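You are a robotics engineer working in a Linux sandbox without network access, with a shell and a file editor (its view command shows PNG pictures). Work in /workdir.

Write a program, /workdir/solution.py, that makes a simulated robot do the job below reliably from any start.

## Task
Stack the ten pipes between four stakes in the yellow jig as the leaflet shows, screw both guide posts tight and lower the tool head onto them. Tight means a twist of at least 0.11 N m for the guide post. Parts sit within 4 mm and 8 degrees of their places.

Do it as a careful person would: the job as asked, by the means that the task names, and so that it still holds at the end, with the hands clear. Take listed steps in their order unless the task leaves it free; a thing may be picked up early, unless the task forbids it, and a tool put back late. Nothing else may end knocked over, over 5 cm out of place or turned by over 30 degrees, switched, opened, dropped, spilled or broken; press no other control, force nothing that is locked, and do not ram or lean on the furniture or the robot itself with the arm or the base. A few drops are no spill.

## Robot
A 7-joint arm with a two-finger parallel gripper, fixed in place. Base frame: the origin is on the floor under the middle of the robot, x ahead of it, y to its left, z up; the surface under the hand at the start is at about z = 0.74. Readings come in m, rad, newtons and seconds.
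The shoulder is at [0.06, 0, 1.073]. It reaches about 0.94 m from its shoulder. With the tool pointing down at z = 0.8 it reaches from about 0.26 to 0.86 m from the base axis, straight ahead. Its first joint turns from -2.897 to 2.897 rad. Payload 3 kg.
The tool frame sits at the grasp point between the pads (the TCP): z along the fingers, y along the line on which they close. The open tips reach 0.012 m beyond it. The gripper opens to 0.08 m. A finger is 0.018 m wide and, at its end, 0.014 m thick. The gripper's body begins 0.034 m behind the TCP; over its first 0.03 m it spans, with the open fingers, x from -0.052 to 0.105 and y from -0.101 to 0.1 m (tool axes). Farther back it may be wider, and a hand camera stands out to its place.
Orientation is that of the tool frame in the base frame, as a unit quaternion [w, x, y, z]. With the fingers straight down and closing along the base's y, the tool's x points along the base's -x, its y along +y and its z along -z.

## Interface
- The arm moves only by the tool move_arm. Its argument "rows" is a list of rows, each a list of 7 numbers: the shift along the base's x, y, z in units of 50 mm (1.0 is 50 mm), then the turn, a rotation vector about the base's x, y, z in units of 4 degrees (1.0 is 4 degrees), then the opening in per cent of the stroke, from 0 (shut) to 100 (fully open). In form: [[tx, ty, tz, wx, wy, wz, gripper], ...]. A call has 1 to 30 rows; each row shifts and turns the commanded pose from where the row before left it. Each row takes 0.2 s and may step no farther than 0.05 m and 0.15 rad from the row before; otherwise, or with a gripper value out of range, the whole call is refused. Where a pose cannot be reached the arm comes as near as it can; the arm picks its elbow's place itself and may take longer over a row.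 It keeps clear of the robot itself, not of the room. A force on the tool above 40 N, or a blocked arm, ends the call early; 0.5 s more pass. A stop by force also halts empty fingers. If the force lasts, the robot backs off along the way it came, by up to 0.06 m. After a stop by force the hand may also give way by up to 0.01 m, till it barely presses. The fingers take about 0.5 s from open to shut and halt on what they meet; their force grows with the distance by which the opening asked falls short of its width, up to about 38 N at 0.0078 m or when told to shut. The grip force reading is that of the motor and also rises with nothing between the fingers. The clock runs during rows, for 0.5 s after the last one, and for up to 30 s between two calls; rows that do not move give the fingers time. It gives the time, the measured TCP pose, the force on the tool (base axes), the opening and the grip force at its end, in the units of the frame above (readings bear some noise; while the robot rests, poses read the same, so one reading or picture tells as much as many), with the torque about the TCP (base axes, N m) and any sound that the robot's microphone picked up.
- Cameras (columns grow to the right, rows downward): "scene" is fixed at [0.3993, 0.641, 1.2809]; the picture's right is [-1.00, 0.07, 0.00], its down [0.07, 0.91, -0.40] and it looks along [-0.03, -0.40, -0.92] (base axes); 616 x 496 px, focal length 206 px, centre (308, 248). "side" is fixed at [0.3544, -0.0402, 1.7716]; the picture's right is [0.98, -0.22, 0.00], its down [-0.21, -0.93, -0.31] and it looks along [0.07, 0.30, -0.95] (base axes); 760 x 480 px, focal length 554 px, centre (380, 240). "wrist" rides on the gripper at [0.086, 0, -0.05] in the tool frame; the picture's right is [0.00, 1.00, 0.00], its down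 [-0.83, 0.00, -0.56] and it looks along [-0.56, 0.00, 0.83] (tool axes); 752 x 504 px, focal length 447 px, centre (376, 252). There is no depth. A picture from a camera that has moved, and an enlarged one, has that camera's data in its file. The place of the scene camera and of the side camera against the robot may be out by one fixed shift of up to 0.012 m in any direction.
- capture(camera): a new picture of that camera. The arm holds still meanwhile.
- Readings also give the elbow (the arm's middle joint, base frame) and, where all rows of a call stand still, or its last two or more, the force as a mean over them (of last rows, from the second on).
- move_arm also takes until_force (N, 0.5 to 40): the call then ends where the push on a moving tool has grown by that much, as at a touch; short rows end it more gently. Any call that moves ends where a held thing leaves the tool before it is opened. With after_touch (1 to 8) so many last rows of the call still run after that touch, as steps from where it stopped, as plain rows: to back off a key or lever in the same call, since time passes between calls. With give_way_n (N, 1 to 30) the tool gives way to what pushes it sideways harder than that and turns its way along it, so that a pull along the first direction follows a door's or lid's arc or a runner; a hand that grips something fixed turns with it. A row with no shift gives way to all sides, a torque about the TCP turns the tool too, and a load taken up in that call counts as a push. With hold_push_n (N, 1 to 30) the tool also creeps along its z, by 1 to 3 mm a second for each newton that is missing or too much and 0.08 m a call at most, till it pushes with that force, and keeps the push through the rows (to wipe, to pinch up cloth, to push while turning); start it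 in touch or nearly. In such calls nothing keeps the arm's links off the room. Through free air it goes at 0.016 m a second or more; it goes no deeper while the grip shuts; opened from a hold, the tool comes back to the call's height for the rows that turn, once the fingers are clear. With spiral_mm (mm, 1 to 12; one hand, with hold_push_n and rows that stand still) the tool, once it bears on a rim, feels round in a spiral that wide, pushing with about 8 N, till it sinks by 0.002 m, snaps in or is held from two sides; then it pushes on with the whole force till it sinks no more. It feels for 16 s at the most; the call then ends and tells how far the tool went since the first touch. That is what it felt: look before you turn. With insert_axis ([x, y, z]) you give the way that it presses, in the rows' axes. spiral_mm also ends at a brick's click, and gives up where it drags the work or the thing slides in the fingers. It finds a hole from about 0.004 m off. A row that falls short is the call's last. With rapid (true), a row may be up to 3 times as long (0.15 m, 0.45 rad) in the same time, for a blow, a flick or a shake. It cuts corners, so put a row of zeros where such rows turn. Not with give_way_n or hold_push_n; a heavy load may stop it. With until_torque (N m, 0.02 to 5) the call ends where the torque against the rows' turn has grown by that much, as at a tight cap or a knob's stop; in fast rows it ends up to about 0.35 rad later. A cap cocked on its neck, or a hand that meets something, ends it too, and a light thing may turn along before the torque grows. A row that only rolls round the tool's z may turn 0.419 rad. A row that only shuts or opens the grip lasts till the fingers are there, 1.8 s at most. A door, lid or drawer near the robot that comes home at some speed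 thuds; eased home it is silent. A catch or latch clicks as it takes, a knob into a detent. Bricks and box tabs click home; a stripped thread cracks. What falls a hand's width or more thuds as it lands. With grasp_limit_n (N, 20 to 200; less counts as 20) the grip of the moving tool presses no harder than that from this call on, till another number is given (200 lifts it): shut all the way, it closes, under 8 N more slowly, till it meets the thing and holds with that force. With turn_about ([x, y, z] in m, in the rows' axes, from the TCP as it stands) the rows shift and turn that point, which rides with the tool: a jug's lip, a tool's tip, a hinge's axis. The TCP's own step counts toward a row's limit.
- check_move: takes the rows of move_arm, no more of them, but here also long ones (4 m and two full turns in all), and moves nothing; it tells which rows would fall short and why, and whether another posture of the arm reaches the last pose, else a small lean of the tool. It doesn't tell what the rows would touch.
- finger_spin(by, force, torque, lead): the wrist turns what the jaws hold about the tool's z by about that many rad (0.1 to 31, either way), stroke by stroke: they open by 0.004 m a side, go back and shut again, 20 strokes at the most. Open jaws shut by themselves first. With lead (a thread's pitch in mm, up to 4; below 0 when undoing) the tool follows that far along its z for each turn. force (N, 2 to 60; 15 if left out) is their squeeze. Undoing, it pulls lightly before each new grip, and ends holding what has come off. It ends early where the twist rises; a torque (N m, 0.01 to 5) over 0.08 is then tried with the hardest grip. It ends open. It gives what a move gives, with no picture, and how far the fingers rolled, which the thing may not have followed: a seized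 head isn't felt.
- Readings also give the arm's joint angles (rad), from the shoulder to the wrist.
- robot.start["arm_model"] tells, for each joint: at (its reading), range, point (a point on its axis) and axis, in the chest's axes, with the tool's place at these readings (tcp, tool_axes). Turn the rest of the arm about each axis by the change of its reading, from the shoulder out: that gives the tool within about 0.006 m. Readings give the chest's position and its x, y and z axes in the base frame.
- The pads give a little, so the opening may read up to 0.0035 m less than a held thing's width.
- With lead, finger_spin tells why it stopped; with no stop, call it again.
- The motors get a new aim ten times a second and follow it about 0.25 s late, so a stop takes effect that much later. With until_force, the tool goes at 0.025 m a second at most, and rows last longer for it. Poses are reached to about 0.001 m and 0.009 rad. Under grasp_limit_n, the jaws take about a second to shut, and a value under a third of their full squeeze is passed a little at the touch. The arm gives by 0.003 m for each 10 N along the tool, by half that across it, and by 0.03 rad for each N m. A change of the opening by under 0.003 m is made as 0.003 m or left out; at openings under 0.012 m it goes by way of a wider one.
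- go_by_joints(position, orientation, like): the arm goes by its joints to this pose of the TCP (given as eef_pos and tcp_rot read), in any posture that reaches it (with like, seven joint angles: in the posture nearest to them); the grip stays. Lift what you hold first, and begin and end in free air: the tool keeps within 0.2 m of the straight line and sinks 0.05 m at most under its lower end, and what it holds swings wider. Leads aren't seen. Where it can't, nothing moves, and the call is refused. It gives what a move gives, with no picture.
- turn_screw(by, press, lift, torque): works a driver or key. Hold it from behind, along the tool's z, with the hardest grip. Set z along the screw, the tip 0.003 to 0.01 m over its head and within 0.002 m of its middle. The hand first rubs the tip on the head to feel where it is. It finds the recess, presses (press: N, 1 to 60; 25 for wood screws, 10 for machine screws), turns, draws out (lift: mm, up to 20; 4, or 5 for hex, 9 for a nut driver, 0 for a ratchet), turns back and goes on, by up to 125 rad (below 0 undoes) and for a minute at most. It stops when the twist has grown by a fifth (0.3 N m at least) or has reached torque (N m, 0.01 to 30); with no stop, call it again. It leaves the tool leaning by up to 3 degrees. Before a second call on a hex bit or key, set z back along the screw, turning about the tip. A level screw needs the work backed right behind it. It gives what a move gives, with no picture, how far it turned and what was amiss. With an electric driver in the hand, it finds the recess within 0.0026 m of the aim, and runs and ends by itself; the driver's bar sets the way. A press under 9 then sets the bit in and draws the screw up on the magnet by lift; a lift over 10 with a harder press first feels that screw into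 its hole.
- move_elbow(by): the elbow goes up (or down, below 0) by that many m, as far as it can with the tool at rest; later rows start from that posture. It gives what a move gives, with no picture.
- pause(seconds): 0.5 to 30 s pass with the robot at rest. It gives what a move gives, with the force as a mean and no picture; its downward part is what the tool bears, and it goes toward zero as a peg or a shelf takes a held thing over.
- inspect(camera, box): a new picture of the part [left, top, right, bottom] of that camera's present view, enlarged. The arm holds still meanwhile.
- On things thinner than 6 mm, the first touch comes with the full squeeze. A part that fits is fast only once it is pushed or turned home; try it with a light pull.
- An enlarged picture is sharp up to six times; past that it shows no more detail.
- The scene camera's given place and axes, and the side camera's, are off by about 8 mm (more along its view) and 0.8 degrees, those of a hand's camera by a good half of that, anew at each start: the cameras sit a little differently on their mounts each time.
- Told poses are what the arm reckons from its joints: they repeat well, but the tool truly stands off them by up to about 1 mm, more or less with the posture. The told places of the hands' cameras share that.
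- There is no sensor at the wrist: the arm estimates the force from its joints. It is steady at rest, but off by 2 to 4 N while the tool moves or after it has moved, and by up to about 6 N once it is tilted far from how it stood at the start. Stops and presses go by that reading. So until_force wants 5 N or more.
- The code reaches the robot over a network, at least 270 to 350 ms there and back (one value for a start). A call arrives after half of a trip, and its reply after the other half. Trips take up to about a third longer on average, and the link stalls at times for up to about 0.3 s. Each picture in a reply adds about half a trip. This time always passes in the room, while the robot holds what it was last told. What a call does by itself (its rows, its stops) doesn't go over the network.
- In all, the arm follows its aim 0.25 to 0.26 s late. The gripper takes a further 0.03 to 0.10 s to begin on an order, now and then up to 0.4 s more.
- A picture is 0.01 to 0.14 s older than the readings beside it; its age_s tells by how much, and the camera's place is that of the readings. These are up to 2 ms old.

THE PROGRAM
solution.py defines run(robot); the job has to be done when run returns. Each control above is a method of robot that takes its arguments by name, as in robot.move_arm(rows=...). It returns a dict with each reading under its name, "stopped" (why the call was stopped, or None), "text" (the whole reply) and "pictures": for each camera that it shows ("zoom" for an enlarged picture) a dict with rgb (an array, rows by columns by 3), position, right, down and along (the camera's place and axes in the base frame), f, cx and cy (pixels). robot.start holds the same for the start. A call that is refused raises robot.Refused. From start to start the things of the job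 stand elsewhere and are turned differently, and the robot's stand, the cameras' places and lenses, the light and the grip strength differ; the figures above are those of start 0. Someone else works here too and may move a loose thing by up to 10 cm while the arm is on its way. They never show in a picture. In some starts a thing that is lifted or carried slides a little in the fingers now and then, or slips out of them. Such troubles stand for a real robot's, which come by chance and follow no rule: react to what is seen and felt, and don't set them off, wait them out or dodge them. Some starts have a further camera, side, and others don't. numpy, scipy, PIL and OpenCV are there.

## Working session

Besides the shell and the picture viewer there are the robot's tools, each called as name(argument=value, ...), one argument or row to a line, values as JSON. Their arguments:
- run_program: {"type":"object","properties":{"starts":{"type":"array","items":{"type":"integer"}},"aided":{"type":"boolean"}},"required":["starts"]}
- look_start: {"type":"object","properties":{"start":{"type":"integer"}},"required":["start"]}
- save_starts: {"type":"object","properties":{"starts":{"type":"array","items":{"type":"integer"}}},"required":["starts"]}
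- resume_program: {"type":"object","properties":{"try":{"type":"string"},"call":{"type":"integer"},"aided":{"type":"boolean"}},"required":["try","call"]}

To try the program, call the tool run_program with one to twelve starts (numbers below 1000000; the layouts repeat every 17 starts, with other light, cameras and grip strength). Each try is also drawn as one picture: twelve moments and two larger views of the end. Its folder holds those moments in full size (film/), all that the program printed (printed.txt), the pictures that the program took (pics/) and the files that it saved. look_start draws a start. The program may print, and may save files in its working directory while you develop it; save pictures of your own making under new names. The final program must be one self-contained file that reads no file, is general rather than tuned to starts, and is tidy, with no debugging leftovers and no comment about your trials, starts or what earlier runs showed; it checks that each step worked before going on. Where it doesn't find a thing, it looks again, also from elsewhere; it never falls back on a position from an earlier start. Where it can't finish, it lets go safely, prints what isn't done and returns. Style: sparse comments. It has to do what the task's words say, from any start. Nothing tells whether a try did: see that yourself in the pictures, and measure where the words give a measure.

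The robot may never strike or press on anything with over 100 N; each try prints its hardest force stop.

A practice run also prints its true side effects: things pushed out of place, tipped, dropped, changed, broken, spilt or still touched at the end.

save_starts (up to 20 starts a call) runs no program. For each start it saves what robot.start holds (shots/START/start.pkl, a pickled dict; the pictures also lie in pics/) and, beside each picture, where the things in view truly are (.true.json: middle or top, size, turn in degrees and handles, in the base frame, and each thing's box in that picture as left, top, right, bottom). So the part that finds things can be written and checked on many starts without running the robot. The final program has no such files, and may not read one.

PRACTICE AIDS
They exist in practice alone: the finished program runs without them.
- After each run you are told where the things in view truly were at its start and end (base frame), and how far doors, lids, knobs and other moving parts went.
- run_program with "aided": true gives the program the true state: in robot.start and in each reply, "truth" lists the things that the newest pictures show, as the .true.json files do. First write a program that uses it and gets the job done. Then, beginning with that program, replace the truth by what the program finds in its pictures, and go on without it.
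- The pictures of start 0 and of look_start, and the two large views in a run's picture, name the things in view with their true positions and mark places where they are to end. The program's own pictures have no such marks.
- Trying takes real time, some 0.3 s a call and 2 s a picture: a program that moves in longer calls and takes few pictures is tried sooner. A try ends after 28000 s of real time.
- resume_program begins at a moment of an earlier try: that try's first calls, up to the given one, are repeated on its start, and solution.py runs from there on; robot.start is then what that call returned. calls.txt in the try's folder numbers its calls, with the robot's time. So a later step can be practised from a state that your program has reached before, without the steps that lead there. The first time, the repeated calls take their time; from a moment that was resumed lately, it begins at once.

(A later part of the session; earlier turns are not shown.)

run_program(
  starts=[316,317,318],
  aided=true,
)

```text
start 316: the program ran to its end; ended at 1023 s after 415 calls; force stops 0; side effects: none; picture: runs/013_start316/film.png
truly, at the start (base frame, m): short pipe middle [0.133, 0.556, 0.771], turned 45.0 degrees; short pipe middle [0.504, 0.185, 0.771], turned 45.0 degrees; short pipe middle [0.176, 0.603, 0.771], turned 45.0 degrees; short pipe middle [0.545, 0.234, 0.771], turned 45.0 degrees; short pipe middle [0.218, 0.652, 0.771], turned 45.0 degrees; short pipe middle [0.591, 0.279, 0.771], turned 45.0 degrees; short pipe middle [0.266, 0.694, 0.771], turned 45.0 degrees; short pipe middle [0.634, 0.326, 0.771], turned 45.0 degrees; short pipe middle [0.309, 0.742, 0.771], turned 45.0 degrees; short pipe middle [0.686,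 0.365, 0.771], turned 45.0 degrees; blue stake middle [0.066, 0.688, 0.783], turned -45.0 degrees; blue stake middle [0.104, 0.727, 0.783], turned -45.0 degrees; blue stake middle [0.143, 0.765, 0.783], turned -45.0 degrees; blue stake middle [0.182, 0.804, 0.783], turned -45.0 degrees; red tool head middle [0.31, 0.332, 0.783], turned -43.0 degrees; guide post middle [0.658, 0.148, 0.854], turned -45.0 degrees
truly, at the end (base frame, m): short pipe middle [0.447, 0.421, 0.79], turned -45.0 degrees; short pipe middle [0.42, 0.449, 0.79], turned -45.0 degrees; short pipe middle [0.393, 0.477, 0.79], turned -45.0 degrees; short pipe middle [0.365, 0.504, 0.79], turned -45.0 degrees; short pipe middle [0.434, 0.435, 0.818], turned -45.0 degrees; short pipe middle [0.407, 0.463, 0.818], turned -45.0 degrees; short pipe middle [0.378, 0.49, 0.818], turned -45.0 degrees; short pipe middle [0.42, 0.449, 0.845], turned -45.0 degrees; short pipe middle [0.392, 0.476, 0.845], turned -45.0 degrees; short pipe middle [0.406, 0.463, 0.872], turned 135.0 degrees; blue stake middle [0.497, 0.436, 0.789], turned -90.0 degrees; blue stake middle [0.38, 0.554, 0.789], turned -75.0 degrees; blue stake middle [0.434, 0.373, 0.789], turned -89.0 degrees; blue stake middle [0.316, 0.49, 0.789], turned -30.0 degrees; red tool head middle [0.407, 0.463, 0.94], turned -45.0 degrees; guide post middle [0.319, 0.551, 0.862], turned 3.0 degrees
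/workdir/runs/013_start316
['push True 1.0', 'push True 0.6', 'push True 0.5', 'push True 0.2', 'push True 1.0', 'push True 0.6', 'push True 0.4', 'Looking again: the guide post slid in the fingers.', 'Done: the stack is built, the posts are tight, the head is on.', '10 pipe 1.7 4 stake 0.9 1 head 0.3 1 post 0.7']

start 317: the program ran to its end; ended at 1038 s after 409 calls; force stops 0; side effects: none; picture: runs/013_start317/film.png
truly, at the start (base frame, m): short pipe middle [0.204, 0.556, 0.771], turned 45.0 degrees; short pipe middle [0.574, 0.185, 0.771], turned 45.0 degrees; short pipe middle [0.247, 0.603, 0.771], turned 45.0 degrees; short pipe middle [0.616, 0.234, 0.771], turned 45.0 degrees; short pipe middle [0.289, 0.652, 0.771], turned 45.0 degrees; short pipe middle [0.662, 0.279, 0.771], turned 45.0 degrees; short pipe middle [0.337, 0.694, 0.771], turned 45.0 degrees; short pipe middle [0.705, 0.326, 0.771], turned 45.0 degrees; short pipe middle [0.379, 0.742, 0.771], turned 45.0 degrees; short pipe middle [0.757, 0.365, 0.771], turned 45.0 degrees; blue stake middle [0.136, 0.688, 0.783], turned -45.0 degrees; blue stake middle [0.175, 0.727, 0.783], turned -45.0 degrees; blue stake middle [0.214, 0.765, 0.783], turned -45.0 degrees; blue stake middle [0.253, 0.804, 0.783], turned -45.0 degrees; red tool head middle [0.38, 0.361, 0.783], turned -44.0 degrees; guide post middle [0.728, 0.148, 0.854], turned -45.0 degrees
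truly, at the end (base frame, m): short pipe middle [0.491, 0.449, 0.79], turned -45.0 degrees; short pipe middle [0.518, 0.422, 0.79], turned -45.0 degrees; short pipe middle [0.465, 0.478, 0.791], turned -45.0 degrees; short pipe middle [0.436, 0.504, 0.791], turned -45.0 degrees; short pipe middle [0.505, 0.436, 0.818], turned -45.0 degrees; short pipe middle [0.477, 0.462, 0.818], turned -45.0 degrees; short pipe middle [0.45, 0.49, 0.818], turned -45.0 degrees; short pipe middle [0.491, 0.449, 0.845], turned -45.0 degrees; short pipe middle [0.464, 0.477, 0.845], turned -45.0 degrees; short pipe middle [0.478, 0.463, 0.873], turned 135.0 degrees; blue stake middle [0.568, 0.437, 0.789], turned -90.0 degrees; blue stake middle [0.451, 0.554, 0.789], turned -61.0 degrees; blue stake middle [0.504, 0.373, 0.789], turned -77.0 degrees; blue stake middle [0.387, 0.49, 0.789], turned -15.0 degrees; red tool head middle [0.478, 0.464, 0.939], turned -45.0 degrees; guide post middle [0.39, 0.551, 0.862], turned 0.0 degrees
/workdir/runs/013_start317
['push True 0.2', 'push True 0.2', 'push True 0.6', 'push True 0.2', 'push True 0.1', 'push True 0.5', 'push True 0.6', 'Done: the stack is built, the posts are tight, the head is on.', '10 pipe 2.6 4 stake 1.3 1 head 2.0 1 post 1.0']

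start 318: the program ran to its end; ended at 940 s after 409 calls; force stops 0; side effects: none; picture: runs/013_start318/film.png
truly, at the start (base frame, m): short pipe middle [0.31, 0.52, 0.771], turned 45.0 degrees; short pipe middle [0.68, 0.15, 0.771], turned 45.0 degrees; short pipe middle [0.353, 0.568, 0.771], turned 45.0 degrees; short pipe middle [0.722, 0.199, 0.771], turned 45.0 degrees; short pipe middle [0.395, 0.616, 0.771], turned 45.0 degrees; short pipe middle [0.768, 0.243, 0.771], turned 45.0 degrees; short pipe middle [0.443, 0.659, 0.771], turned 45.0 degrees; short pipe middle [0.811, 0.291, 0.771], turned 45.0 degrees; short pipe middle [0.486, 0.707, 0.771], turned 45.0 degrees; short pipe middle [0.863, 0.329, 0.771], turned 45.0 degrees; blue stake middle [0.242, 0.652, 0.783], turned -45.0 degrees; blue stake middle [0.281, 0.691, 0.783], turned -45.0 degrees; blue stake middle [0.32, 0.73, 0.783], turned -45.0 degrees; blue stake middle [0.359, 0.769, 0.783], turned -45.0 degrees; red tool head middle [0.515, 0.333, 0.783], turned 176.0 degrees; guide post middle [0.834, 0.113, 0.854], turned -45.0 degrees
truly, at the end (base frame, m): short pipe middle [0.597, 0.414, 0.79], turned -45.0 degrees; short pipe middle [0.624, 0.386, 0.79], turned -45.0 degrees; short pipe middle [0.569, 0.441, 0.79], turned -45.0 degrees; short pipe middle [0.542, 0.468, 0.79], turned -45.0 degrees; short pipe middle [0.61, 0.4, 0.818], turned -45.0 degrees; short pipe middle [0.584, 0.428, 0.818], turned -45.0 degrees; short pipe middle [0.555, 0.455, 0.818], turned -45.0 degrees; short pipe middle [0.596, 0.413, 0.845], turned -45.0 degrees; short pipe middle [0.57, 0.441, 0.845], turned -45.0 degrees; short pipe middle [0.583, 0.427, 0.872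], turned 135.0 degrees; blue stake middle [0.674, 0.401, 0.789], turned -91.0 degrees; blue stake middle [0.556, 0.518, 0.789], turned -76.0 degrees; blue stake middle [0.611, 0.337, 0.789], turned -91.0 degrees; blue stake middle [0.493, 0.454, 0.789], turned 0.0 degrees; red tool head middle [0.584, 0.427, 0.94], turned 135.0 degrees; guide post middle [0.496, 0.515, 0.862], turned 4.0 degrees
/workdir/runs/013_start318
['push True 0.1', 'push True 0.2', 'push True 0.5', 'push True 0.1', 'push True 0.7', 'push True 0.1', 'push True 0.6', 'Done: the stack is built, the posts are tight, the head is on.', '10 pipe 1.2 4 stake 1.2 1 head 1.2 1 post 0.8']
```

```bash
cd /workdir; ls; ls runs | tail -20; wc -l src/*.py; cat build.py; cat tail.py; cat offs.py; cat ed.py
```

```text
build.py
cal.pkl
cal003.npy
colstat.py
data.py
dev.py
dimfit.py
dump.py
ed.py
exp2.py
exp_full.py
exp_tq.py
lib0.py
lib1.py
m1.py
m2.py
m3.py
m4.py
meas.py
mock.py
offs.py
par.sh
pics
rep.py
runs
sheet.py
shots
show.py
solution.py
src
start0
t1.py
t2.py
t3.py
t_cal.py
t_col.py
t_dims.py
t_hand.py
t_inhand.py
t_lost.py
t_mask.py
t_mouth.py
t_plan.py
t_search.py
t_true.py
tail.py
v
009_start0
010_start301
010_start302
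010_start303
011_start303
012_start304
012_start305
012_start306
012_start307
012_start308
012_start309
012_start310
012_start311
012_start312
012_start313
012_start314
012_start315
013_start316
013_start317
013_start318
  190 src/a_geom.py
  112 src/b_kit.py
  282 src/c_vision.py
  142 src/d_arm.py
  205 src/e_plan.py
  402 src/f_job.py
 1333 total
import sys,dev
open('/workdir/solution.py','w').write(dev.source()+''.join(open(f'/workdir/{t}.py').read() for t in sys.argv[1:]))


# ======== debug tail
import builtins, pickle, time, traceback
_LOG, _PICS, _STATE = [], [], {}
np.set_printoptions(precision=1, suppress=True, linewidth=200)
_U, _V = np.array([1, -1, 0]) / 2 ** .5, np.array([1, 1, 0]) / 2 ** .5
def _log(*a):
    job = _STATE.get('job'); _LOG.append(('%6.1f ' % job.arm.reading['time'] if job else '') + ' '.join(map(str, a)))
def print(*a): _log('PRINT', *a); _STATE.setdefault('said', []).append(' '.join(map(str, a))[:70])
def _b(p):
    job = _STATE['job']
    return (placed(np.linalg.inv(job.bench.frame), np.array(p)) if job.bench else np.array(p)) * 1000
def _desc(T):
    q = polar(T); return '%s tilt %.0f yaw %.0f span %.3f' % (_b(origin(T)).round(), np.hypot(q[3], q[4]) / DEG, q[5] / DEG + 45, np.linalg.norm(wrist_of(T)[0]))
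def _err(part):
    tr = [np.array(t['centre']) for t in _STATE.get('truth') or [] if part.kind.name in t['name']]
    if not tr: return ''
    e = min(placed(part.pose, (part.shape.low + part.shape.high) / 2) - tr, key=np.linalg.norm)
    return 'err %s' % (np.array([e @ _U, e @ _V, e[2]]) * 1000)
def _wrap(cls, name, after=None, before=None):
    f = getattr(cls, name) if cls else globals()[name]
    def g(*a, **k):
        if before: before(*a, **k)
        t = time.process_time(); r = f(*a, **k); _STATE['dt'] = time.process_time() - t
        if after: after(r, *a, **k)
        return r
    if cls: setattr(cls, name, g)
    else: globals()[name] = g
def _look(self):
    r = self.robot.capture(camera='wrist'); _STATE['truth'] = r.get('truth'); p = dict(r['pictures']['wrist'])
    _PICS.append(dict(t=self.reading['time'], pic={**p, 'rgb': cv2.imencode('.jpg', p['rgb'], [1, 97])[1]}, truth=r.get('truth'), tool=self.pose,
                      mount=self.camera.mount, light=self.camera.light))
    return View(p, self.camera, rows=380)
Arm.look = _look
def _order(r, self, control, **k):
    x = self.reading
    if r or control != 'move_arm' or len(k) > 1 or 'short' in x['text'].split('truth')[0] or 'out of reach' in x['text']:
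        _log('  ', control, {a: b for a, b in k.items() if a != 'rows'}, 'z %.4f' % x['eef_pos'][2], 'F', x['contact_force'], 'Tz', x['ft_torque'][2], 'w', x['width'], (r or '').replace('the force on the tool changed by as much as was asked', 'TOUCH').split(';')[0][:110],
             [l[:150] for l in x['text'].split('\n') if not l.startswith(('joints allow', 'stopped', 'mean force')) and l.split(':')[0] not in ('time', 'eef_pos', 'tcp_rot', 'contact_force', 'ft_torque', 'width', 'gripper_force', 'joint angles', 'elbow', 'chest position', 'chest axes', 'stopped', 'truth')][:4] or '')
_wrap(Arm, 'order', _order)
_wrap(Arm, 'grip', lambda r, s, o: o or _log('   grip', r, s.reading['gripper_force'], np.round(s.reading['joint angles'], 2).tolist()))
_wrap(Arm, 'feel', lambda r, s, g: _log('   feel short %.1f' % (r * 1000)))
_wrap(Arm, 'reaches', lambda r, s, p: r or _log('   no reach', _desc(p[-1])))
def _aligned(r, views, thing, sigma, frame, *a, **k):
    _STATE.setdefault('first', []).append(r)
    if not _STATE.get('searching'):
        old = _STATE['old']
        _log('   align', thing.kind.name if thing.kind else 'jig/other', len(views), 'pic', len(_PICS) - 1, '%.2f' % r, 'moved', (_b(origin(thing.pose)) - _b(origin(old))), 'turn %.1f' % (np.linalg.norm(turn_between(old, thing.pose)) / DEG), _err(thing) if thing.kind else '')
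        _PICS[-1].setdefault('fits', []).append((thing.kind.name if thing.kind else 'jig', old, thing.pose))
_wrap(None, 'align', _aligned, lambda v, thing, *a, **k: _STATE.update(old=thing.pose))
def _searched(r, views, kind, wanted, *a):
    _STATE['searching'] = False
    _log('search', kind.name, len(r), 'of', wanted, 'views', len(views), 'pic', len(_PICS) - 1, 't %.1f' % _STATE['dt'], _STATE.pop('scores', ''), *['%s %s' % (_b(origin(p.pose)).round(), np.round(rotated(np.linalg.inv(_STATE['job'].bench.frame), axis(p.pose)), 2).tolist()) for p in r if wanted < 4])
    _PICS[-1].setdefault('fits', []).extend((kind.name, p.pose, p.pose) for p in r)
_wrap(None, 'search', _searched, lambda *a: _STATE.update(searching=True))
def _inhand(r, view, part, tool, width):
    _STATE['searching'] = False; old = _STATE['old2']
    _log('   inhand', part.kind.name, 'pic', len(_PICS) - 1, '%.2f' % _STATE['first'][0], 'n', len(_STATE['first']), 'w', width, 'moved', (_b(origin(part.pose)) - _b(origin(old))), 'turn %.1f' % (np.linalg.norm(turn_between(old, part.pose)) / DEG), _err(part))
    _PICS[-1].setdefault('fits', []).append((part.kind.name, old, part.pose))
_wrap(None, 'find_in_hand', _inhand, lambda v, part, *a: _STATE.update(searching=True, old2=part.pose, first=[]))
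_wrap(None, 'find_mouth', lambda r, v, p, *a: _log('   mouth %.2f' % r, 'moved', _b(origin(p.pose)) - _b(origin(_STATE['old3']))) or _STATE.setdefault('first', []).append(r), lambda v, p, *a: _STATE.update(old3=p.pose))
_wrap(Job, 'square_up', lambda r, s, seat: _STATE.setdefault('said', []).append('push %s %.1f' % (r, seat.error() * 1000)), lambda s, seat: _log('SQUARE %.1f' % (seat.error() * 1000)))
_wrap(None, 'fit_at', lambda r, *a: _STATE.setdefault('scores', []).append(round(float(r[0]), 2)))
_wrap(Job, 'plan', lambda r, s, part, goals, via=(): _log('PLAN', part.kind.name, len(goals), len(via), 't %.1f' % _STATE['dt'], *((_desc(r.start @ r.grasp.pose), '->', _desc(r.goal @ r.grasp.pose), 'g', origin(r.grasp.pose) * 1000) if r else ('none',))))
_wrap(Job, 'tighten', before=lambda s, seat: _log('TIGHTEN'))
_wrap(Job, 'calibrate', lambda r, s, t: _log('CAL', r, s.arm.camera.mount * 1000, s.arm.camera.light, r and np.round(origin(s.bench.frame), 4).tolist()))
_wrap(Job, '__init__', lambda r, s, robot: _STATE.update(job=s))
_run = run
def run(robot):
    _first = robot.start.get('truth')
    try:
        _run(robot)
    except Exception:
        _log(traceback.format_exc()); _STATE.setdefault('said', []).append('CRASH ' + traceback.format_exc()[-200:])
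    job = _STATE['job']
    if job.bench:
        _log('FRAME', np.round(origin(job.bench.frame), 4).tolist())
    if job.bench and _STATE.get('truth') and _first:
        seen = {}
        for c in ('scene', 'wrist'):
            for t in robot.capture(camera=c).get('truth') or []: seen[t['name'], tuple(t['centre'])] = t
        J = np.array([t for t in _first if t['name'] == 'guide post'][0]['centre']) - .4 * _U + .045 * _V
        want = {'pipe': [((n - 1) / 2 - k) * .0387 * _U + (.79 + .0276 * r) * Z for r, n in enumerate((4, 3, 2, 1)) for k in range(n)],
                'stake': [a * _U + b * _V + .789 * Z for a in (.083, -.083) for b in (.045, -.045)], 'post': [a * _U + .862 * Z for a in (.124, -.124)], 'head': [.94 * Z]}
        worst = {}
        for (n, c), t in seen.items():
            k = n.split()[-1]; e = min(np.array(c) - J * (1, 1, 0) - want[k], key=np.linalg.norm)
            _log('END', n, np.array([e @ _U, e @ _V, e[2]]) * 1000, t['yaw'], t['tilt']); worst.setdefault(k, []).append(np.linalg.norm(e) * 1000)
        _STATE.setdefault('said', []).append(' '.join('%d %s %.1f' % (len(v), k, max(v)) for k, v in worst.items()))
    open('log.txt', 'w').write('\n'.join(_LOG)); pickle.dump(_PICS, open('pics.pkl', 'wb'))
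    builtins.print(_STATE.get('said'))
# forced axial errors
_aim = Job.aim_at
def _aim_at(self, spot, goal):
    k = self.bench.seats.index(spot) - 4 if spot in self.bench.seats else -1
    d = {0: 0.006, 1: -0.007, 3: -0.005, 4: -0.01, 6: 0.004, 8: 0.012, 9: -0.006}.get(k, 0)
    return shifted(_aim(self, spot, goal), d * _V)
Job.aim_at = _aim_at
def sub(f,a,b,n=1):
    import glob
    f=glob.glob('/workdir/src/'+f+'*')[0] if len(f)==1 else f
    s=open(f).read(); assert a in s,(f,a); open(f,'w').write(s.replace(a,b) if n==0 else s.replace(a,b,n))
```

```bash
cd /workdir; cat src/a_geom.py src/b_kit.py src/c_vision.py
```

```text
"""Builds the pipe stack in the yellow jig: stakes, pipes 4-3-2-1, guide posts, tool head."""
import re
from collections import Counter, namedtuple
from functools import lru_cache

import cv2
import numpy as np
from scipy.sparse.csgraph import dijkstra
from scipy.spatial.transform import Rotation

X, Y, Z = np.eye(3)
DEG = np.pi / 180
TABLE = 0.74
SHOULDER = np.array([0.06, 0, 1.073])


class Trouble(Exception):
    """The job can't be finished."""


class Upset(Exception):
    """A step went wrong; the bench has to be looked over before going on."""


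# ---------------------------------------------------------------- geometry

def unit(v):
    return v / np.maximum(np.linalg.norm(v, axis=-1, keepdims=True), 1e-9)


def dot(a, b):
    return np.einsum("...i,...i", a, b)


def angle(a, b):
    return np.arccos(np.clip(dot(unit(a), unit(b)), -1, 1))


def pose(shift=(0, 0, 0), turn=(0, 0, 0)):
    """4x4 poses from shifts and rotation vectors, one or many."""
    shift, turn = np.broadcast_arrays(np.asarray(shift, float), np.asarray(turn, float))
    T = np.zeros(shift.shape[:-1] + (4, 4))
    T[..., :3, :3] = Rotation.from_rotvec(turn.reshape(-1, 3).copy()).as_matrix().reshape(shift.shape + (3,))
    T[..., :3, 3], T[..., 3, 3] = shift, 1
    return T


def origin(T):
    return T[..., :3, 3]


def axis(T, k=2):
    return T[..., :3, k]


def rotated(T, v):
    return v @ np.swapaxes(T[..., :3, :3], -1, -2)


def placed(T, points):
    return rotated(T, points) + (origin(T)[..., None, :] if T.ndim > 2 else origin(T))


def shifted(T, by):
    return pose(by) @ T


def turned(T, by, about=None):
    about = origin(T) if about is None else about
    return pose(about, by) @ pose(-about) @ T


def swing(a, b):
    """The shortest rotation vector that takes direction a to b."""
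    return unit(np.cross(a, b) + 1e-7 * X) * angle(a, b)[..., None]


def turn_between(A, B):
    return Rotation.from_matrix(B[:3, :3] @ A[:3, :3].T).as_rotvec()


def steps(low, high, step):
    return np.linspace(low, high, int(np.ceil((high - low) / step - 1e-6)) + 1)


def grid(*ranges):
    return np.stack(np.meshgrid(*ranges, indexing="ij"), -1).reshape(-1, len(ranges))


# ---------------------------------------------------------------- shapes

PLAIN, YELLOW, BLUE, STEEL, BLACK, RED = range(6)
Solid = namedtuple("Solid", "centre half radius tint bore drawn")


def box(centre, size, tint=PLAIN, drawn=True):
    return Solid(np.array(centre, float), np.array(size) / 2, 0, tint, 0, drawn)


def rod(low, high, width, tint=PLAIN, at=(0, 0), bore=0, drawn=True):
    half = np.array([width, width, high - low]) / 2
    return Solid(np.array([*at, (low + high) / 2]), half, width / 2, tint, bore / 2, drawn)


def edge_samples(solid, spacing):
    """Rows of point, tangent, the two faces' normals, outline radius and tint."""
    def along(half):
        count = max(2, round(2 * half / spacing))
        return (2 * (np.arange(count) + 0.5) / count - 1) * half

    def row(point, tangent, first, second, radius=0):
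        return [*(solid.centre + point), *tangent, *first, *second, radius, solid.tint]

    half, rows = solid.half, []
    if solid.radius:
        rows += [row(z * Z, side * Z, 0 * Z, 0 * Z, solid.radius) for side in (1, -1) for z in along(half[2])]
        for a in np.arange(20) * np.pi / 10:
            out = np.cos(a) * X + np.sin(a) * Y
            for cap in (Z, -Z):
                rows.append(row(solid.radius * out + half * cap, np.cross(Z, out), cap, out))
                if solid.bore:
                    rows.append(row(solid.bore * out + half * cap, np.cross(Z, out), cap, cap))
    else:
        for run, first, second in ((X, Y, Z), (Y, Z, X), (Z, X, Y)):
            for a, b in grid((1, -1), (1, -1)):
                corner = half * (a * first + b * second)
                rows += [row(corner + s * run, run, a * first, b * second) for s in along(half @ run)]
    return rows


class Shape:
    """A rigid thing made of boxes and of rods along its z."""

    def __init__(self, solids, spacing=0.005):
        self.solids = solids
        self.centres = np.array([s.centre for s in solids])
        self.halves = np.array([s.half for s in solids])
        self.radii = np.array([s.radius for s in solids])
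        self.low, self.high = (self.centres - self.halves).min(0), (self.centres + self.halves).max(0)
        rows = np.array([r for s in solids if s.drawn for r in edge_samples(s, spacing)]).reshape(-1, 14)
        lifted = rows[:, :3] + rows[:, 12:13] * Y + 2e-4 * (rows[:, 6:9] + rows[:, 9:12])
        self.edges = rows[self.distance(lifted) > -1e-4]

    def distance(self, points):
        q = abs(points[..., None, :] - self.centres) - self.halves
        a, b, up = q[..., 0] + self.radii, q[..., 1] + self.radii, q[..., 2]
        side = np.hypot(np.maximum(a, 0), np.maximum(b, 0)) + np.minimum(np.maximum(a, b), 0) - self.radii
        return (np.hypot(np.maximum(side, 0), np.maximum(up, 0)) + np.minimum(np.maximum(side, up), 0)).min(-1)

    def surface(self, spacing):
        """Points spread over the faces."""
        points = []
        for s in self.solids:
            block = grid(*(steps(-h, h, spacing) for h in s.half))
            block = block[(abs(block) > s.half - 1e-6).any(1)]
            if s.radius:
                block[:, :2] *= s.radius / np.maximum(np.hypot(block[:, 0], block[:, 1]), s.radius)[:, None]
            points.append(block + s.centre)
        points = np.concatenate(points)
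        return points[self.distance(points) > -1e-3]

    def outline(self, T, eye, pick=slice(None)):
        """The edges at pose(s) T as an eye sees them: points, outward normals, weights, which are rims, tints."""
        rows = self.edges[pick]
        point, tangent, first, second, radius = rows[:, :3], rows[:, 3:6], rows[:, 6:9], rows[:, 9:12], rows[:, 12]
        sight = dot(np.swapaxes(T[..., :3, :3], -1, -2), (eye - origin(T))[..., None, :])[..., None, :] - point
        across = np.cross(tangent, sight)
        gap = np.maximum(np.sqrt(dot(across, across)), 0.02)
        normal = across * (np.where(dot(across, first + second) < 0, -1, 1) / gap)[..., None]
        front, back = dot(sight, first) > 0, dot(sight, second) > 0
        weight = (front | back | (radius > 0)) * gap / np.sqrt(dot(sight, sight))
        point = point + normal * (radius * (1 + (radius / gap) ** 2 / 2))[..., None]
        return placed(T, point), rotated(T, normal), weight, (front ^ back) | (radius > 0), rows[:, 13].astype(int)


class Thing:
    def __init__(self, shape, T, kind=None):
        self.shape, self.pose, self.kind = shape, T, kind

    def reaches_into(self, low, high):
        middle = placed(self.pose, (self.shape.low + self.shape.high) / 2)
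        half = abs(self.pose[:3, :3]) @ (self.shape.high - self.shape.low) / 2
        return (middle - half < high).all() and (middle + half > low).all()

    def distance(self, points, cap=0.03):
        local = placed(np.linalg.inv(self.pose), points)
        near = ((local > self.shape.low - cap) & (local < self.shape.high + cap)).all(-1)
        gap = np.full(near.shape, cap)
        gap[near] = np.minimum(self.shape.distance(local[near]), cap)
        return gap
# ---------------------------------------------------------------- the hand

DOWN = pose(turn=np.pi * Y)
SIDES = (1, -1)
HAND_BODY = Shape([
    box((0, 0, -0.045), (0.042, 0.202, 0.022)),
    box((0, 0, -0.076), (0.064, 0.202, 0.048)),
    box((-0.04, 0, -0.075), (0.024, 0.036, 0.05)),
    box((0.068, 0, -0.068), (0.074, 0.05, 0.054)),
    rod(-0.2, -0.1, 0.1)], 0.1).surface(0.01)


@lru_cache(None)
def hand_points(opening):
    """Points on the hand in the tool frame, and the extra room that each of them wants."""
    fingers = Shape([box((0, side * (opening / 2 + thick / 2), z), (wide, thick, 0.024)) for side in SIDES
                     for wide, thick, z in ((0.018, 0.014, 0), (0.021, 0.026, -0.024))], 0.1).surface(0.006)
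    return np.r_[fingers, HAND_BODY], np.repeat([0, 0.003], [len(fingers), len(HAND_BODY)])


def backed(T, by):
    return T @ pose(-np.multiply.outer(by, Z))


# ---------------------------------------------------------------- the kit

Grasp = namedtuple("Grasp", "pose width opening cost exact")


def grasps(width, alongs, pitches, cost=0.0, exact=True, gaps=(0.006,)):
    """Tool poses in a part's frame, closing along its y. Only exact ones show the part well enough to seat it."""
    made = []
    for along, pitch, depth, gap in grid(alongs, np.array(pitches) * DEG, (0, 0.004, 0.007, 0.01), gaps):
        corner = 0.012 * abs(np.sin(pitch)) + 0.009 * abs(np.cos(pitch))
        if depth == 0 or (width < 0.04 and abs(pitch) > 40 * DEG and depth < corner - 0.0043):
            T = pose((-depth * np.sign(pitch), 0, along)) @ DOWN @ pose(turn=-pitch * Y)
            made.append(Grasp(T, width, width + 2 * gap, cost + 80 * depth + 400 * (gaps[0] - gap), exact))
    return made


def directions(step, lowest):
    """Poses whose z axes cover the sky down to that far from the zenith."""
    return pose(turn=[tilt * (np.cos(a) * X + np.sin(a) * Y) for tilt in steps(0, lowest * DEG, step * DEG)
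                      for a in steps(0, 2 * np.pi, step * DEG / (np.sin(tilt) + 1e-3))[1:]])


class Kind:
    """A sort of part: how it looks, how it can lie and how it can be held."""

    def __init__(self, name, count, solids, tint, girth, sure, holds, guesses, twins, lying, slide=0.004):
        self.name, self.count, self.shape, self.tint, self.girth = name, count, Shape(solids), tint, girth
        self.sure, self.guesses, self.twins, self.lying, self.slide = sure, guesses, twins, lying, slide
        self.round = len(twins) > 2
        self.long_axis = 2 if self.round else 1
        self.wobble = np.array([5, 5, 0 if self.round else 5])
        self.reach = min(girth / 4, 0.006)
        self.skin = self.shape.surface(0.008)
        self.core = np.outer(np.linspace(self.shape.low[2], self.shape.high[2], 12)[1:-1], Z)
        self.grasps = [g for g in holds if self.shape.distance(
            placed(backed(g.pose, steps(0, 0.03, 0.01)), hand_points(g.opening)[0])).min() > 0.0015]


SPINS = pose(turn=np.outer(np.r_[steps(-165, 180, 15), 7, -7, 22, -22, 26, -26], DEG * Z))
EITHER_END = np.r_[SPINS, pose(turn=np.pi * X) @ SPINS]
TOP_DOWN, TIGHT = (0, 6, 12, 18, 25, 32), (0.006, 0.003)


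def flat(height):
    return [pose(height * Z, np.pi / 2 * Y)]


STAKE = Kind(
    "stake", 4, [rod(-0.0357, 0.0357, 0.0118, BLUE), rod(-0.0375, 0.0375, 0.008, BLUE, drawn=False)], BLUE, 0.012, 0.33,
    grasps(0.012, [0.0235], TOP_DOWN)
    + grasps(0.012, (0.028, 0.02, 0.012, 0.004), (42, 48, 55), 0.5, gaps=TIGHT)
    + grasps(0.012, (0, 0.012, 0.022, 0.031), (90, 70, -70, -90), 0.5, False, TIGHT),
    directions(12, 90), EITHER_END, flat(0.006), slide=0.02)
PIPE = Kind(
    "pipe", 10, [rod(-0.0697, 0.0697, 0.0335, STEEL, bore=0.026)], STEEL, 0.034, 0.33,
    [Grasp(pose((-0.0045, 0, along)) @ DOWN @ pose(turn=-np.pi / 2 * Y), 0.0337, 0.0337 + 2 * gap,
           60 * abs(along + 0.004) + 400 * (0.006 - gap), True)
     for along, gap in grid((-0.004, 0.004, -0.012, 0.016, -0.024), TIGHT)]
    + grasps(0.0337, (0.04, 0.058), (0, 25, 48, 70, 90, -90), 2, False),
    directions(12, 90), EITHER_END, flat(0.017), slide=0.035)
POST = Kind(
    "guide post", 2, [rod(-0.1285, -0.1175, 0.01), rod(-0.1175, 0.0393, 0.0158), rod(-0.014, 0.014, 0.0236, BLACK),
                      rod(0.0393, 0.067, 0.01), rod(0.067, 0.0705, 0.005, drawn=False)], BLACK, 0.024, 0.3,
    grasps(0.016, [0.0395], TOP_DOWN)
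    + grasps(0.024, [0], (55, 60, 66, 73), 0.5, gaps=TIGHT)
    + grasps(0.016, [0.036], (42, 50), 3, gaps=TIGHT)
    + grasps(0.024, [0], (90, -70, -90), 0.8, False, TIGHT)
    + grasps(0.016, (-0.03, -0.045, -0.06), (90, 72, -72, -90), 0.5, False, TIGHT),
    directions(5, 115), SPINS, flat(0.012))
HEAD_RESTS = [pose(height * Z, turn * DEG * Y) for height, turn in ((0.065, 0), (0.024, 90), (0.022, 180))]
HEAD = Kind(
    "tool head", 1, [box((0, 0, 0), (0.0443, 0.0587, 0.0424), RED), box((0, 0, -0.026), (0.0178, 0.226, 0.0074)),
                     box((0, 0, -0.0328), (0.05, 0.056, 0.004)), box((0, 0, -0.05), (0.041, 0.04, 0.03), BLACK),
                     *(rod(-0.0294, -0.0164, 0.024, at=(0, side * 0.124), bore=0.0113) for side in SIDES)],
    RED, 0.055, 0.35, grasps(0.06, [0.006], steps(-140, 140, 10), gaps=(0.01,)),
    np.array([pose(turn=yaw * DEG * Z) @ pose(turn=roll * DEG * Y) for yaw, roll in
              grid(steps(5, 360, 5), (0, 90, 180))]), pose(turn=[0 * Z, np.pi * Z]), HEAD_RESTS)
KINDS = PIPE, STAKE, HEAD, POST

# The jig's frame: x along its plate, y away from the robot, z = 0 on top of the plate.
PLATE = 0.01
JIG = Shape([box((0, 0, -PLATE / 2), (0.2995, 0.1497, PLATE), YELLOW),
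             *(rod(0, 0.0217, 0.03, at=(side * 0.124, 0), bore=0.01) for side in SIDES),
             *(rod(0, 0.0217, 0.024, YELLOW, at=at, bore=0.012) for at in grid((0.083, -0.083), (0.045, -0.045))),
             *(box((0, side * 0.045, 0.013), (0.14, 0.02, 0.026), drawn=False) for side in SIDES)], 0.008)
SOCKET = Shape([box((0, 0, 0.002), (0.04, 0.065, 0.004), drawn=False), rod(0, 0.0245, 0.024)])
CRADLE = Shape([box((side * 0.045, 0, high / 2), (wide, long, high)) for side in SIDES
                for wide, long, high in ((0.026, 0.064, 0.005), (0.021, 0.034, 0.024))], 0.1)
# ---------------------------------------------------------------- vision

PAINT = np.array([1, 0.81, 0.23], np.float32)


def ramp(value, low, high):
    return np.clip((value - low) / (high - low), 0, 1)


def tints(rgb):
    """How well each pixel matches each tint; rgb is balanced so that the jig has the colour PAINT."""
    r, g, b = np.moveaxis(rgb + 0.03, -1, 0)
    light, warm, rosy, sandy = (r + g + b) / 3, np.log(r / b), np.log(r / g), np.log(g / b)
    purple = rosy - sandy
    return np.stack([
        np.ones_like(r),
        ramp(sandy, 0.55, 0.8) * ramp(rosy, 0.5, 0.36),
        ramp(-warm, 0.42, 0.72) * ramp(b - r, 0.13, 0.25),
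        ramp(warm, -0.1, 0) * ramp(warm, 0.45, 0.3) * ramp(light, 0.7, 0.55) * (0.5 + 0.5 * ramp(purple, 0.0, 0.08)),
        ramp(light, 0.36, 0.22) * ramp(warm, 0.62, 0.45) * ramp(warm, -0.12, 0) * ramp(purple, 0.16, 0.08),
        ramp(rosy - np.maximum(sandy, 0), 0.2, 0.45)], -1)


class Camera:
    """What is learnt about a camera: the error of its mount and its gain for each colour."""

    def __init__(self):
        self.mount, self.light = np.zeros(6), np.full(3, 190, np.float32)


class View:
    def __init__(self, picture, camera, rows=None):
        self.camera, self.rgb, self.f = camera, picture["rgb"], picture["f"]
        self.centre = np.array([picture["cx"], picture["cy"]]) - 0.5
        self.size = np.array([self.rgb.shape[1], rows or self.rgb.shape[0]])
        axes = np.stack([picture["right"], picture["down"], picture["along"]], 1)
        self.told = pose(picture["position"], Rotation.from_matrix(axes).as_rotvec())
        smooth = cv2.GaussianBlur(self.rgb.astype(np.float32), (0, 0), 0.7) / camera.light
        self.colour, self.tints = np.sqrt(smooth + 0.02), (255 * tints(smooth)).astype(np.uint8)

    @property
    def pose(self):
        return self.told @ pose(self.camera.mount[:3], self.camera.mount[3:])

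    def pixels(self, points):
        local = placed(np.linalg.inv(self.pose), points)
        return local[..., :2] * self.f / np.maximum(local[..., 2:], 1e-3) + self.centre

    def shows(self, pixels, margin=2):
        return ((pixels > margin) & (pixels < self.size - 1 - margin)).all(-1)

    def on_level(self, pixels, z):
        T = self.pose
        rays = rotated(T, np.c_[(pixels - self.centre) / self.f, np.ones(len(pixels))])
        return origin(T) + rays * (z - T[2, 3]) / np.minimum(rays[:, 2:], -1e-3)

    def colours(self, pixels):
        return cv2.remap(self.colour, pixels.astype(np.float32), None, cv2.INTER_LINEAR, None, cv2.BORDER_REPLICATE)

    def matches(self, pixels, tint):
        nearest = np.clip(np.rint(pixels), 0, self.size - 1).astype(int)
        return self.tints[nearest[..., 1], nearest[..., 0], tint] / 255


def in_sight(view, thing, others):
    """Which of the thing's edge points the picture can show."""
    eye = origin(view.pose)
    points, _, weight, _, _ = thing.shape.outline(thing.pose, eye)
    keep = (weight > 0) & view.shows(view.pixels(points))
    way = 0.003 + 0.17 * np.linspace(0, 1, 36)[:, None] ** 1.5
    lines = points[keep, None] + unit(eye - points[keep])[:, None] * way
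    keep[keep] = np.min([t.distance(lines, 0.0).min(1) for t in (thing, *others)], 0) > -4e-4
    return keep


def agreement(views, shape, poses, reach, picks=None):
    """For each pose, up to 1: how well the pictures show the shape's colours, and its edges within reach."""
    total, count = 0, 8
    for view, pick in zip(views, picks or [slice(None, None, min(len(shape.edges) // 40, 7) | 1)] * len(views)):
        if not view.shows(view.pixels(origin(poses)), -150).any():
            continue
        points, normal, weight, rim, tint = shape.outline(poses, origin(view.pose), pick)
        if not len(tint):
            continue
        pixels = view.pixels(points)
        across = view.pixels(points + normal * max(reach, 1e-4)) - pixels
        across += unit(across) * np.maximum(2.5 - np.linalg.norm(across, axis=-1, keepdims=True), 0)
        along = across[..., ::-1] * (1, -1)
        over, beside = (np.tanh(np.linalg.norm(view.colours(pixels + way) - view.colours(pixels - way), axis=-1) / 0.12)
                        for way in (across, along))
        inner, outer = view.matches(pixels - across, tint), view.matches(pixels + across, tint)
        match = np.where(rim, inner * (1 - 0.3 * outer * (tint != PLAIN)), np.maximum(inner, outer))
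        weight = weight * view.shows(pixels - across)
        total = total + (weight * match * (over - 0.8 * beside + 0.15 * (tint != PLAIN))).sum(1)
        count = count + weight.sum(1)
    return total / count + np.zeros(len(poses))


def settle(views, thing, sigma, frame, widest=0.005):
    """Moves the thing, by a random search, to the pose nearby that agrees best with the pictures."""
    rng, start = np.random.default_rng(0), np.linalg.inv(frame) @ thing.pose
    mean, spread = np.zeros(6), np.diag(np.square(sigma))
    for reach in np.geomspace(widest, 0.0015, 8):
        tries = np.r_[[mean], rng.multivariate_normal(mean, spread, 160)]
        scores = agreement(views, thing.shape, frame @ pose(tries[:, :3], tries[:, 3:]) @ start, reach)
        best = tries[np.argsort(-scores)[:16]]
        mean, spread = best.mean(0), 0.3 * spread + 0.7 * np.cov(best.T)
    thing.pose = frame @ pose(mean[:3], mean[3:]) @ start


def edge_offsets(view, shape, T, reach, keep):
    """How far outward of each edge point the picture has its edge, in pixels (or 0.5 mm, if that is more)."""
    points, normal, weight, rim, tint = shape.outline(T, origin(view.pose), keep)
    scale = np.minimum(view.f / np.linalg.norm(points - origin(view.pose), axis=1), 2000)
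    s = steps(-reach - 1.5, reach + 1.5, 0.5)
    pixels = view.pixels(points[:, None] + normal[:, None] * (s / scale[:, None])[..., None])
    colour, match = view.colours(pixels), view.matches(pixels, tint[:, None])
    slope = np.linalg.norm(colour[:, 2:] - colour[:, :-2], axis=-1)
    before, at, after = slope[:, 1:-3], slope[:, 2:-2], slope[:, 3:-1]
    tinted = np.where((rim & (tint != PLAIN))[:, None], match[:, :-6] * (1 - 0.7 * match[:, 6:]), 1)
    merit = (at >= before) * (at > after) * np.sqrt(at) * (0.15 + tinted) * np.exp(-0.5 * (s[3:-3] / reach) ** 2)
    k = np.arange(len(points)), merit.argmax(1)
    offset = s[3:-3][k[1]] + 0.25 * (before[k] - after[k]) / np.minimum(before[k] - 2 * at[k] + after[k], -1e-6)
    found = (merit[k] > 0) & (at[k] > 0.02)
    weight = weight * view.shows(pixels[:, len(s) // 2]) * min(1, 30 / len(points))
    return points, normal * scale[:, None], rim, np.where(found, offset, 99.0), weight


def align(views, thing, sigma, frame, others=(), reaches=(6, 4, 3, 2), calibrate=False):
    """Fits the thing's edges to the pictures, with calibrate the camera's mount too, and returns the agreement.

    sigma says how far it may shift along and turn about the frame's axes. Its outline may look a little thin or fat."""
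    start, camera = np.linalg.inv(frame) @ thing.pose, views[0].camera
    prior = 1 / np.maximum(np.r_[sigma, np.repeat([0.006, 0.012], 3) * calibrate, 1], 1e-7) ** 2
    x, keeps = np.zeros(13), [in_sight(view, thing, others) for view in views]
    if not np.any(keeps):
        return 0.0
    for reach in reaches:
        rows = []
        for view, keep in zip(views, keeps):
            if keep.any():
                points, normal, rim, offset, weight = edge_offsets(view, thing.shape, thing.pose, reach, keep)
                own, cameras = (np.c_[normal @ F[:3, :3], np.cross(points - origin(F), normal) @ F[:3, :3]]
                                for F in (frame, view.pose))
                rows.append(np.c_[own, -cameras, rim, offset - rim * x[12], weight])
        rows = np.concatenate(rows)
        J, offset, weight, step = rows[:, :13], rows[:, 13], rows[:, 14], np.zeros(13)
        for spread in np.geomspace(reach, max(0.7, reach / 5), 6):
            w = weight / (1 + ((offset - J @ step) / spread) ** 2) ** 2
            step = np.linalg.solve(J.T * w @ J + np.diag(prior), J.T @ (w * offset) - prior * x)
        x += step
        thing.pose = frame @ pose(x[:3], x[3:6]) @ start
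        camera.mount = camera.mount + step[6:12] * calibrate
    return agreement(views, thing.shape, thing.pose[None], 0.002, keeps)[0]


def spread(shift, turn):
    return np.r_[shift * np.ones(3), turn * np.ones(3) * DEG]


def socket_of(part):
    return Thing(SOCKET, pose((*placed(part.pose, part.shape.low * Z)[:2], TABLE)))


def askew(T):
    """Parts mostly stand or lie level: this much agreement is taken off for a slant."""
    return 0.2 * abs(T[..., 2, 2]) * np.hypot(T[..., 0, 2], T[..., 1, 2])


def fit_at(views, kind, seed, others):
    """The best fit of a part of this kind about the seed point, and its agreement."""
    guesses = shifted(kind.guesses, seed)
    scores = agreement(views, kind.shape, guesses, kind.reach) - askew(guesses)
    scores[placed(guesses, kind.core)[..., 2].min(1) < TABLE - 0.03] = -1
    fits = []
    while len(fits) < 3 and all(score < kind.sure + 0.1 for score, _ in fits):
        guess = guesses[scores.argmax()]
        scores[dot(axis(guesses, kind.long_axis), axis(guess, kind.long_axis)) > 0.95] = -1
        part, lean, hiding = Thing(kind.shape, guess, kind), 3, others
        settle(views, part, spread(np.array([kind.reach, kind.reach, kind.slide]), kind.wobble), guess, kind.reach)
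        if kind is STAKE and abs(part.pose[2, 2]) > 0.94:
            # Its foot is hidden in a socket.
            part.pose = pose((*origin(part.pose)[:2], TABLE + 0.045))
            lean, hiding = 0.3, [*others, socket_of(part)]
        score = align(views, part, spread(0.004, lean), part.pose, hiding, (8, 5, 3, 2)) - askew(part.pose)
        core = placed(part.pose, kind.core)
        free = core[:, 2].min() > TABLE and all(np.mean(o.distance(core) < 0) < 0.2 for o in others if o.kind)
        fits.append((score * free, part))
    return max(fits, key=lambda fit: fit[0])


def clues(views, kind, points, known):
    """How much each point looks, in all pictures, like the middle of a part of this kind that isn't known yet."""
    total, count = np.zeros(len(points)), np.full(len(points), 0.5)
    for view in views:
        mask = view.tints[..., kind.tint].astype(np.float32) / 255
        for thing in known:
            if thing.kind and thing.kind.round and view.shows(view.pixels(origin(thing.pose)), -150):
                cv2.fillConvexPoly(mask, cv2.convexHull(view.pixels(placed(thing.pose, thing.kind.skin)).astype(int)), 0)
        size = int(0.6 * kind.girth * view.f * -view.pose[2, 2] / (view.pose[2, 3] - TABLE - 0.04)) | 1
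        middles = cv2.blur(mask, (size, size))
        middles = cv2.blur(middles, (size, size)) - 0.6 * cv2.blur(middles, (5 * size, 5 * size))
        pixels = view.pixels(points)
        shown = view.shows(pixels)
        column, row = np.rint(pixels[shown]).astype(int).T
        total[shown] += np.sqrt(np.maximum(middles[row, column], 0))
        count += shown
    return total / count * (count > 2)


def search(views, kind, wanted, frame, half, others):
    """Finds up to so many parts of a kind in a box of the bench."""
    cell = max(0.004, kind.girth / 6)
    points = placed(frame, grid(*(steps(-h, h, cell) for h in half), steps(kind.girth / 2, 0.2, cell)))
    found, votes = [], None
    for _ in range(2 * wanted + 8):
        known = [*others, *(part for _, part in found)]
        if votes is None:
            votes = clues(views, kind, points, known)
        points, votes = points[votes > 0.25], votes[votes > 0.25]
        if not len(points) or sum(score > kind.sure + 0.05 for score, _ in found) >= wanted:
            break
        near = np.linalg.norm(points - points[votes.argmax()], axis=1) < 0.7 * kind.girth
        score, part = fit_at(views, kind, np.average(points[near], 0, votes[near] ** 4), known)
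        votes[near] = 0
        if score > kind.sure:
            found.append((score, part))
            points, votes = points[votes > 0], None
    return [part for _, part in sorted(found, key=lambda fit: -fit[0])[:wanted]]


def find_mouth(view, pipe, aside, up):
    """Shifts a pipe to where its near end shows best as a bright ring round a dark bore; returns how well, up to 1."""
    along = axis(pipe.pose)
    offsets = grid(steps(-0.02, 0.02, 0.0004), steps(-aside, aside, 0.001), steps(-up, up, 0.001))
    shifts = offsets @ np.array([along, unit(np.cross(Z, along)), Z])
    poses, around = shifted(pipe.pose, shifts), axis(SPINS[:24], 0)
    end = np.sign(along @ (origin(view.pose) - origin(pipe.pose))) * PIPE.shape.high[2] * Z
    pixels = [view.pixels(placed(poses, end + radius * around)) for radius in (0.0148, 0.0115, 0.007)]
    ring, lip, bore = (np.log(view.colours(p).sum(-1)) for p in pixels)
    scores = (np.tanh((ring - np.maximum(lip, bore)) / 0.2) * view.shows(pixels[0])).mean(1) - 15 * abs(offsets[:, 2])
    pipe.pose = shifted(pipe.pose, np.average(shifts, 0, np.exp((scores - scores.max()) / 0.03)))
    return scores.max()


def find_in_hand(view, part, tool, width):
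    """Fits a held part, which may have slid along the pads, to the picture."""
    def pinched(poses):
        pads = placed(tool, grid((-0.008, 0, 0.008), (width / 2, -width / 2), steps(-0.008, 0.011, 0.004)))
        return abs(part.shape.distance(placed(np.linalg.inv(poses), pads)).min(-1) + 0.0004) < 0.002

    seen = Thing(part.shape, part.pose)
    if part.kind is PIPE and find_mouth(view, seen, 0.001, 0.005) > 0.6:
        part.pose = seen.pose
        return
    slide, fall = grid(steps(-0.01, 0.01, 0.0005), [0] if pinched(part.pose) else steps(0, 0.036, 0.002)).T
    poses = shifted(part.pose, np.outer(slide, axis(tool, 0)) - np.outer(fall, Z))
    ends = abs(part.shape.outline(part.pose, origin(view.pose))[1] @ axis(tool, 1)) < 0.8
    scores = agreement([view], part.shape, poses, 0.001, [in_sight(view, part, ()) & ends])
    part.pose = poses[np.argmax(scores - 5 * abs(slide) + pinched(poses))]
    align([view], part, spread(np.array([0.0007, 0.0007, 0.001]), np.array([0.2, 1.5, 0.2])), tool)


def find_jig(views):
    """The jig's rough pose, from the yellow that the pictures show at the level of its plate, or None."""
    cell = 0.005
    xs, ys = steps(-0.3, 1.0, cell), steps(-0.9, 0.9, cell)
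    points = grid(xs, ys, [TABLE + PLATE])
    yellow = np.zeros(len(points), np.float32)
    for view in views:
        pixels = view.pixels(points)
        yellow = np.maximum(yellow, view.matches(pixels, YELLOW) * view.shows(pixels), dtype=np.float32)
    window, fits = grid(*[steps(-0.2, 0.2, cell)] * 2, [0]), []
    for yaw in steps(0, 177, 3) * DEG:
        beyond = (abs(rotated(pose(turn=-yaw * Z), window)) - JIG.high)[:, :2].max(1)
        template = np.where(beyond < 0, 1, -0.5 * (beyond < 0.03)) / np.sum(beyond < 0)
        match = cv2.filter2D(yellow.reshape(len(xs), -1), -1, template.reshape(81, 81), borderType=cv2.BORDER_CONSTANT)
        fits.append((match.max(), pose(points[match.argmax()], yaw * Z)))
    score, T = max(fits, key=lambda fit: fit[0])
    if score > 0.25:
        return T if axis(T, 1) @ origin(T) > 0 else T @ pose(turn=np.pi * Z)
    return None
```

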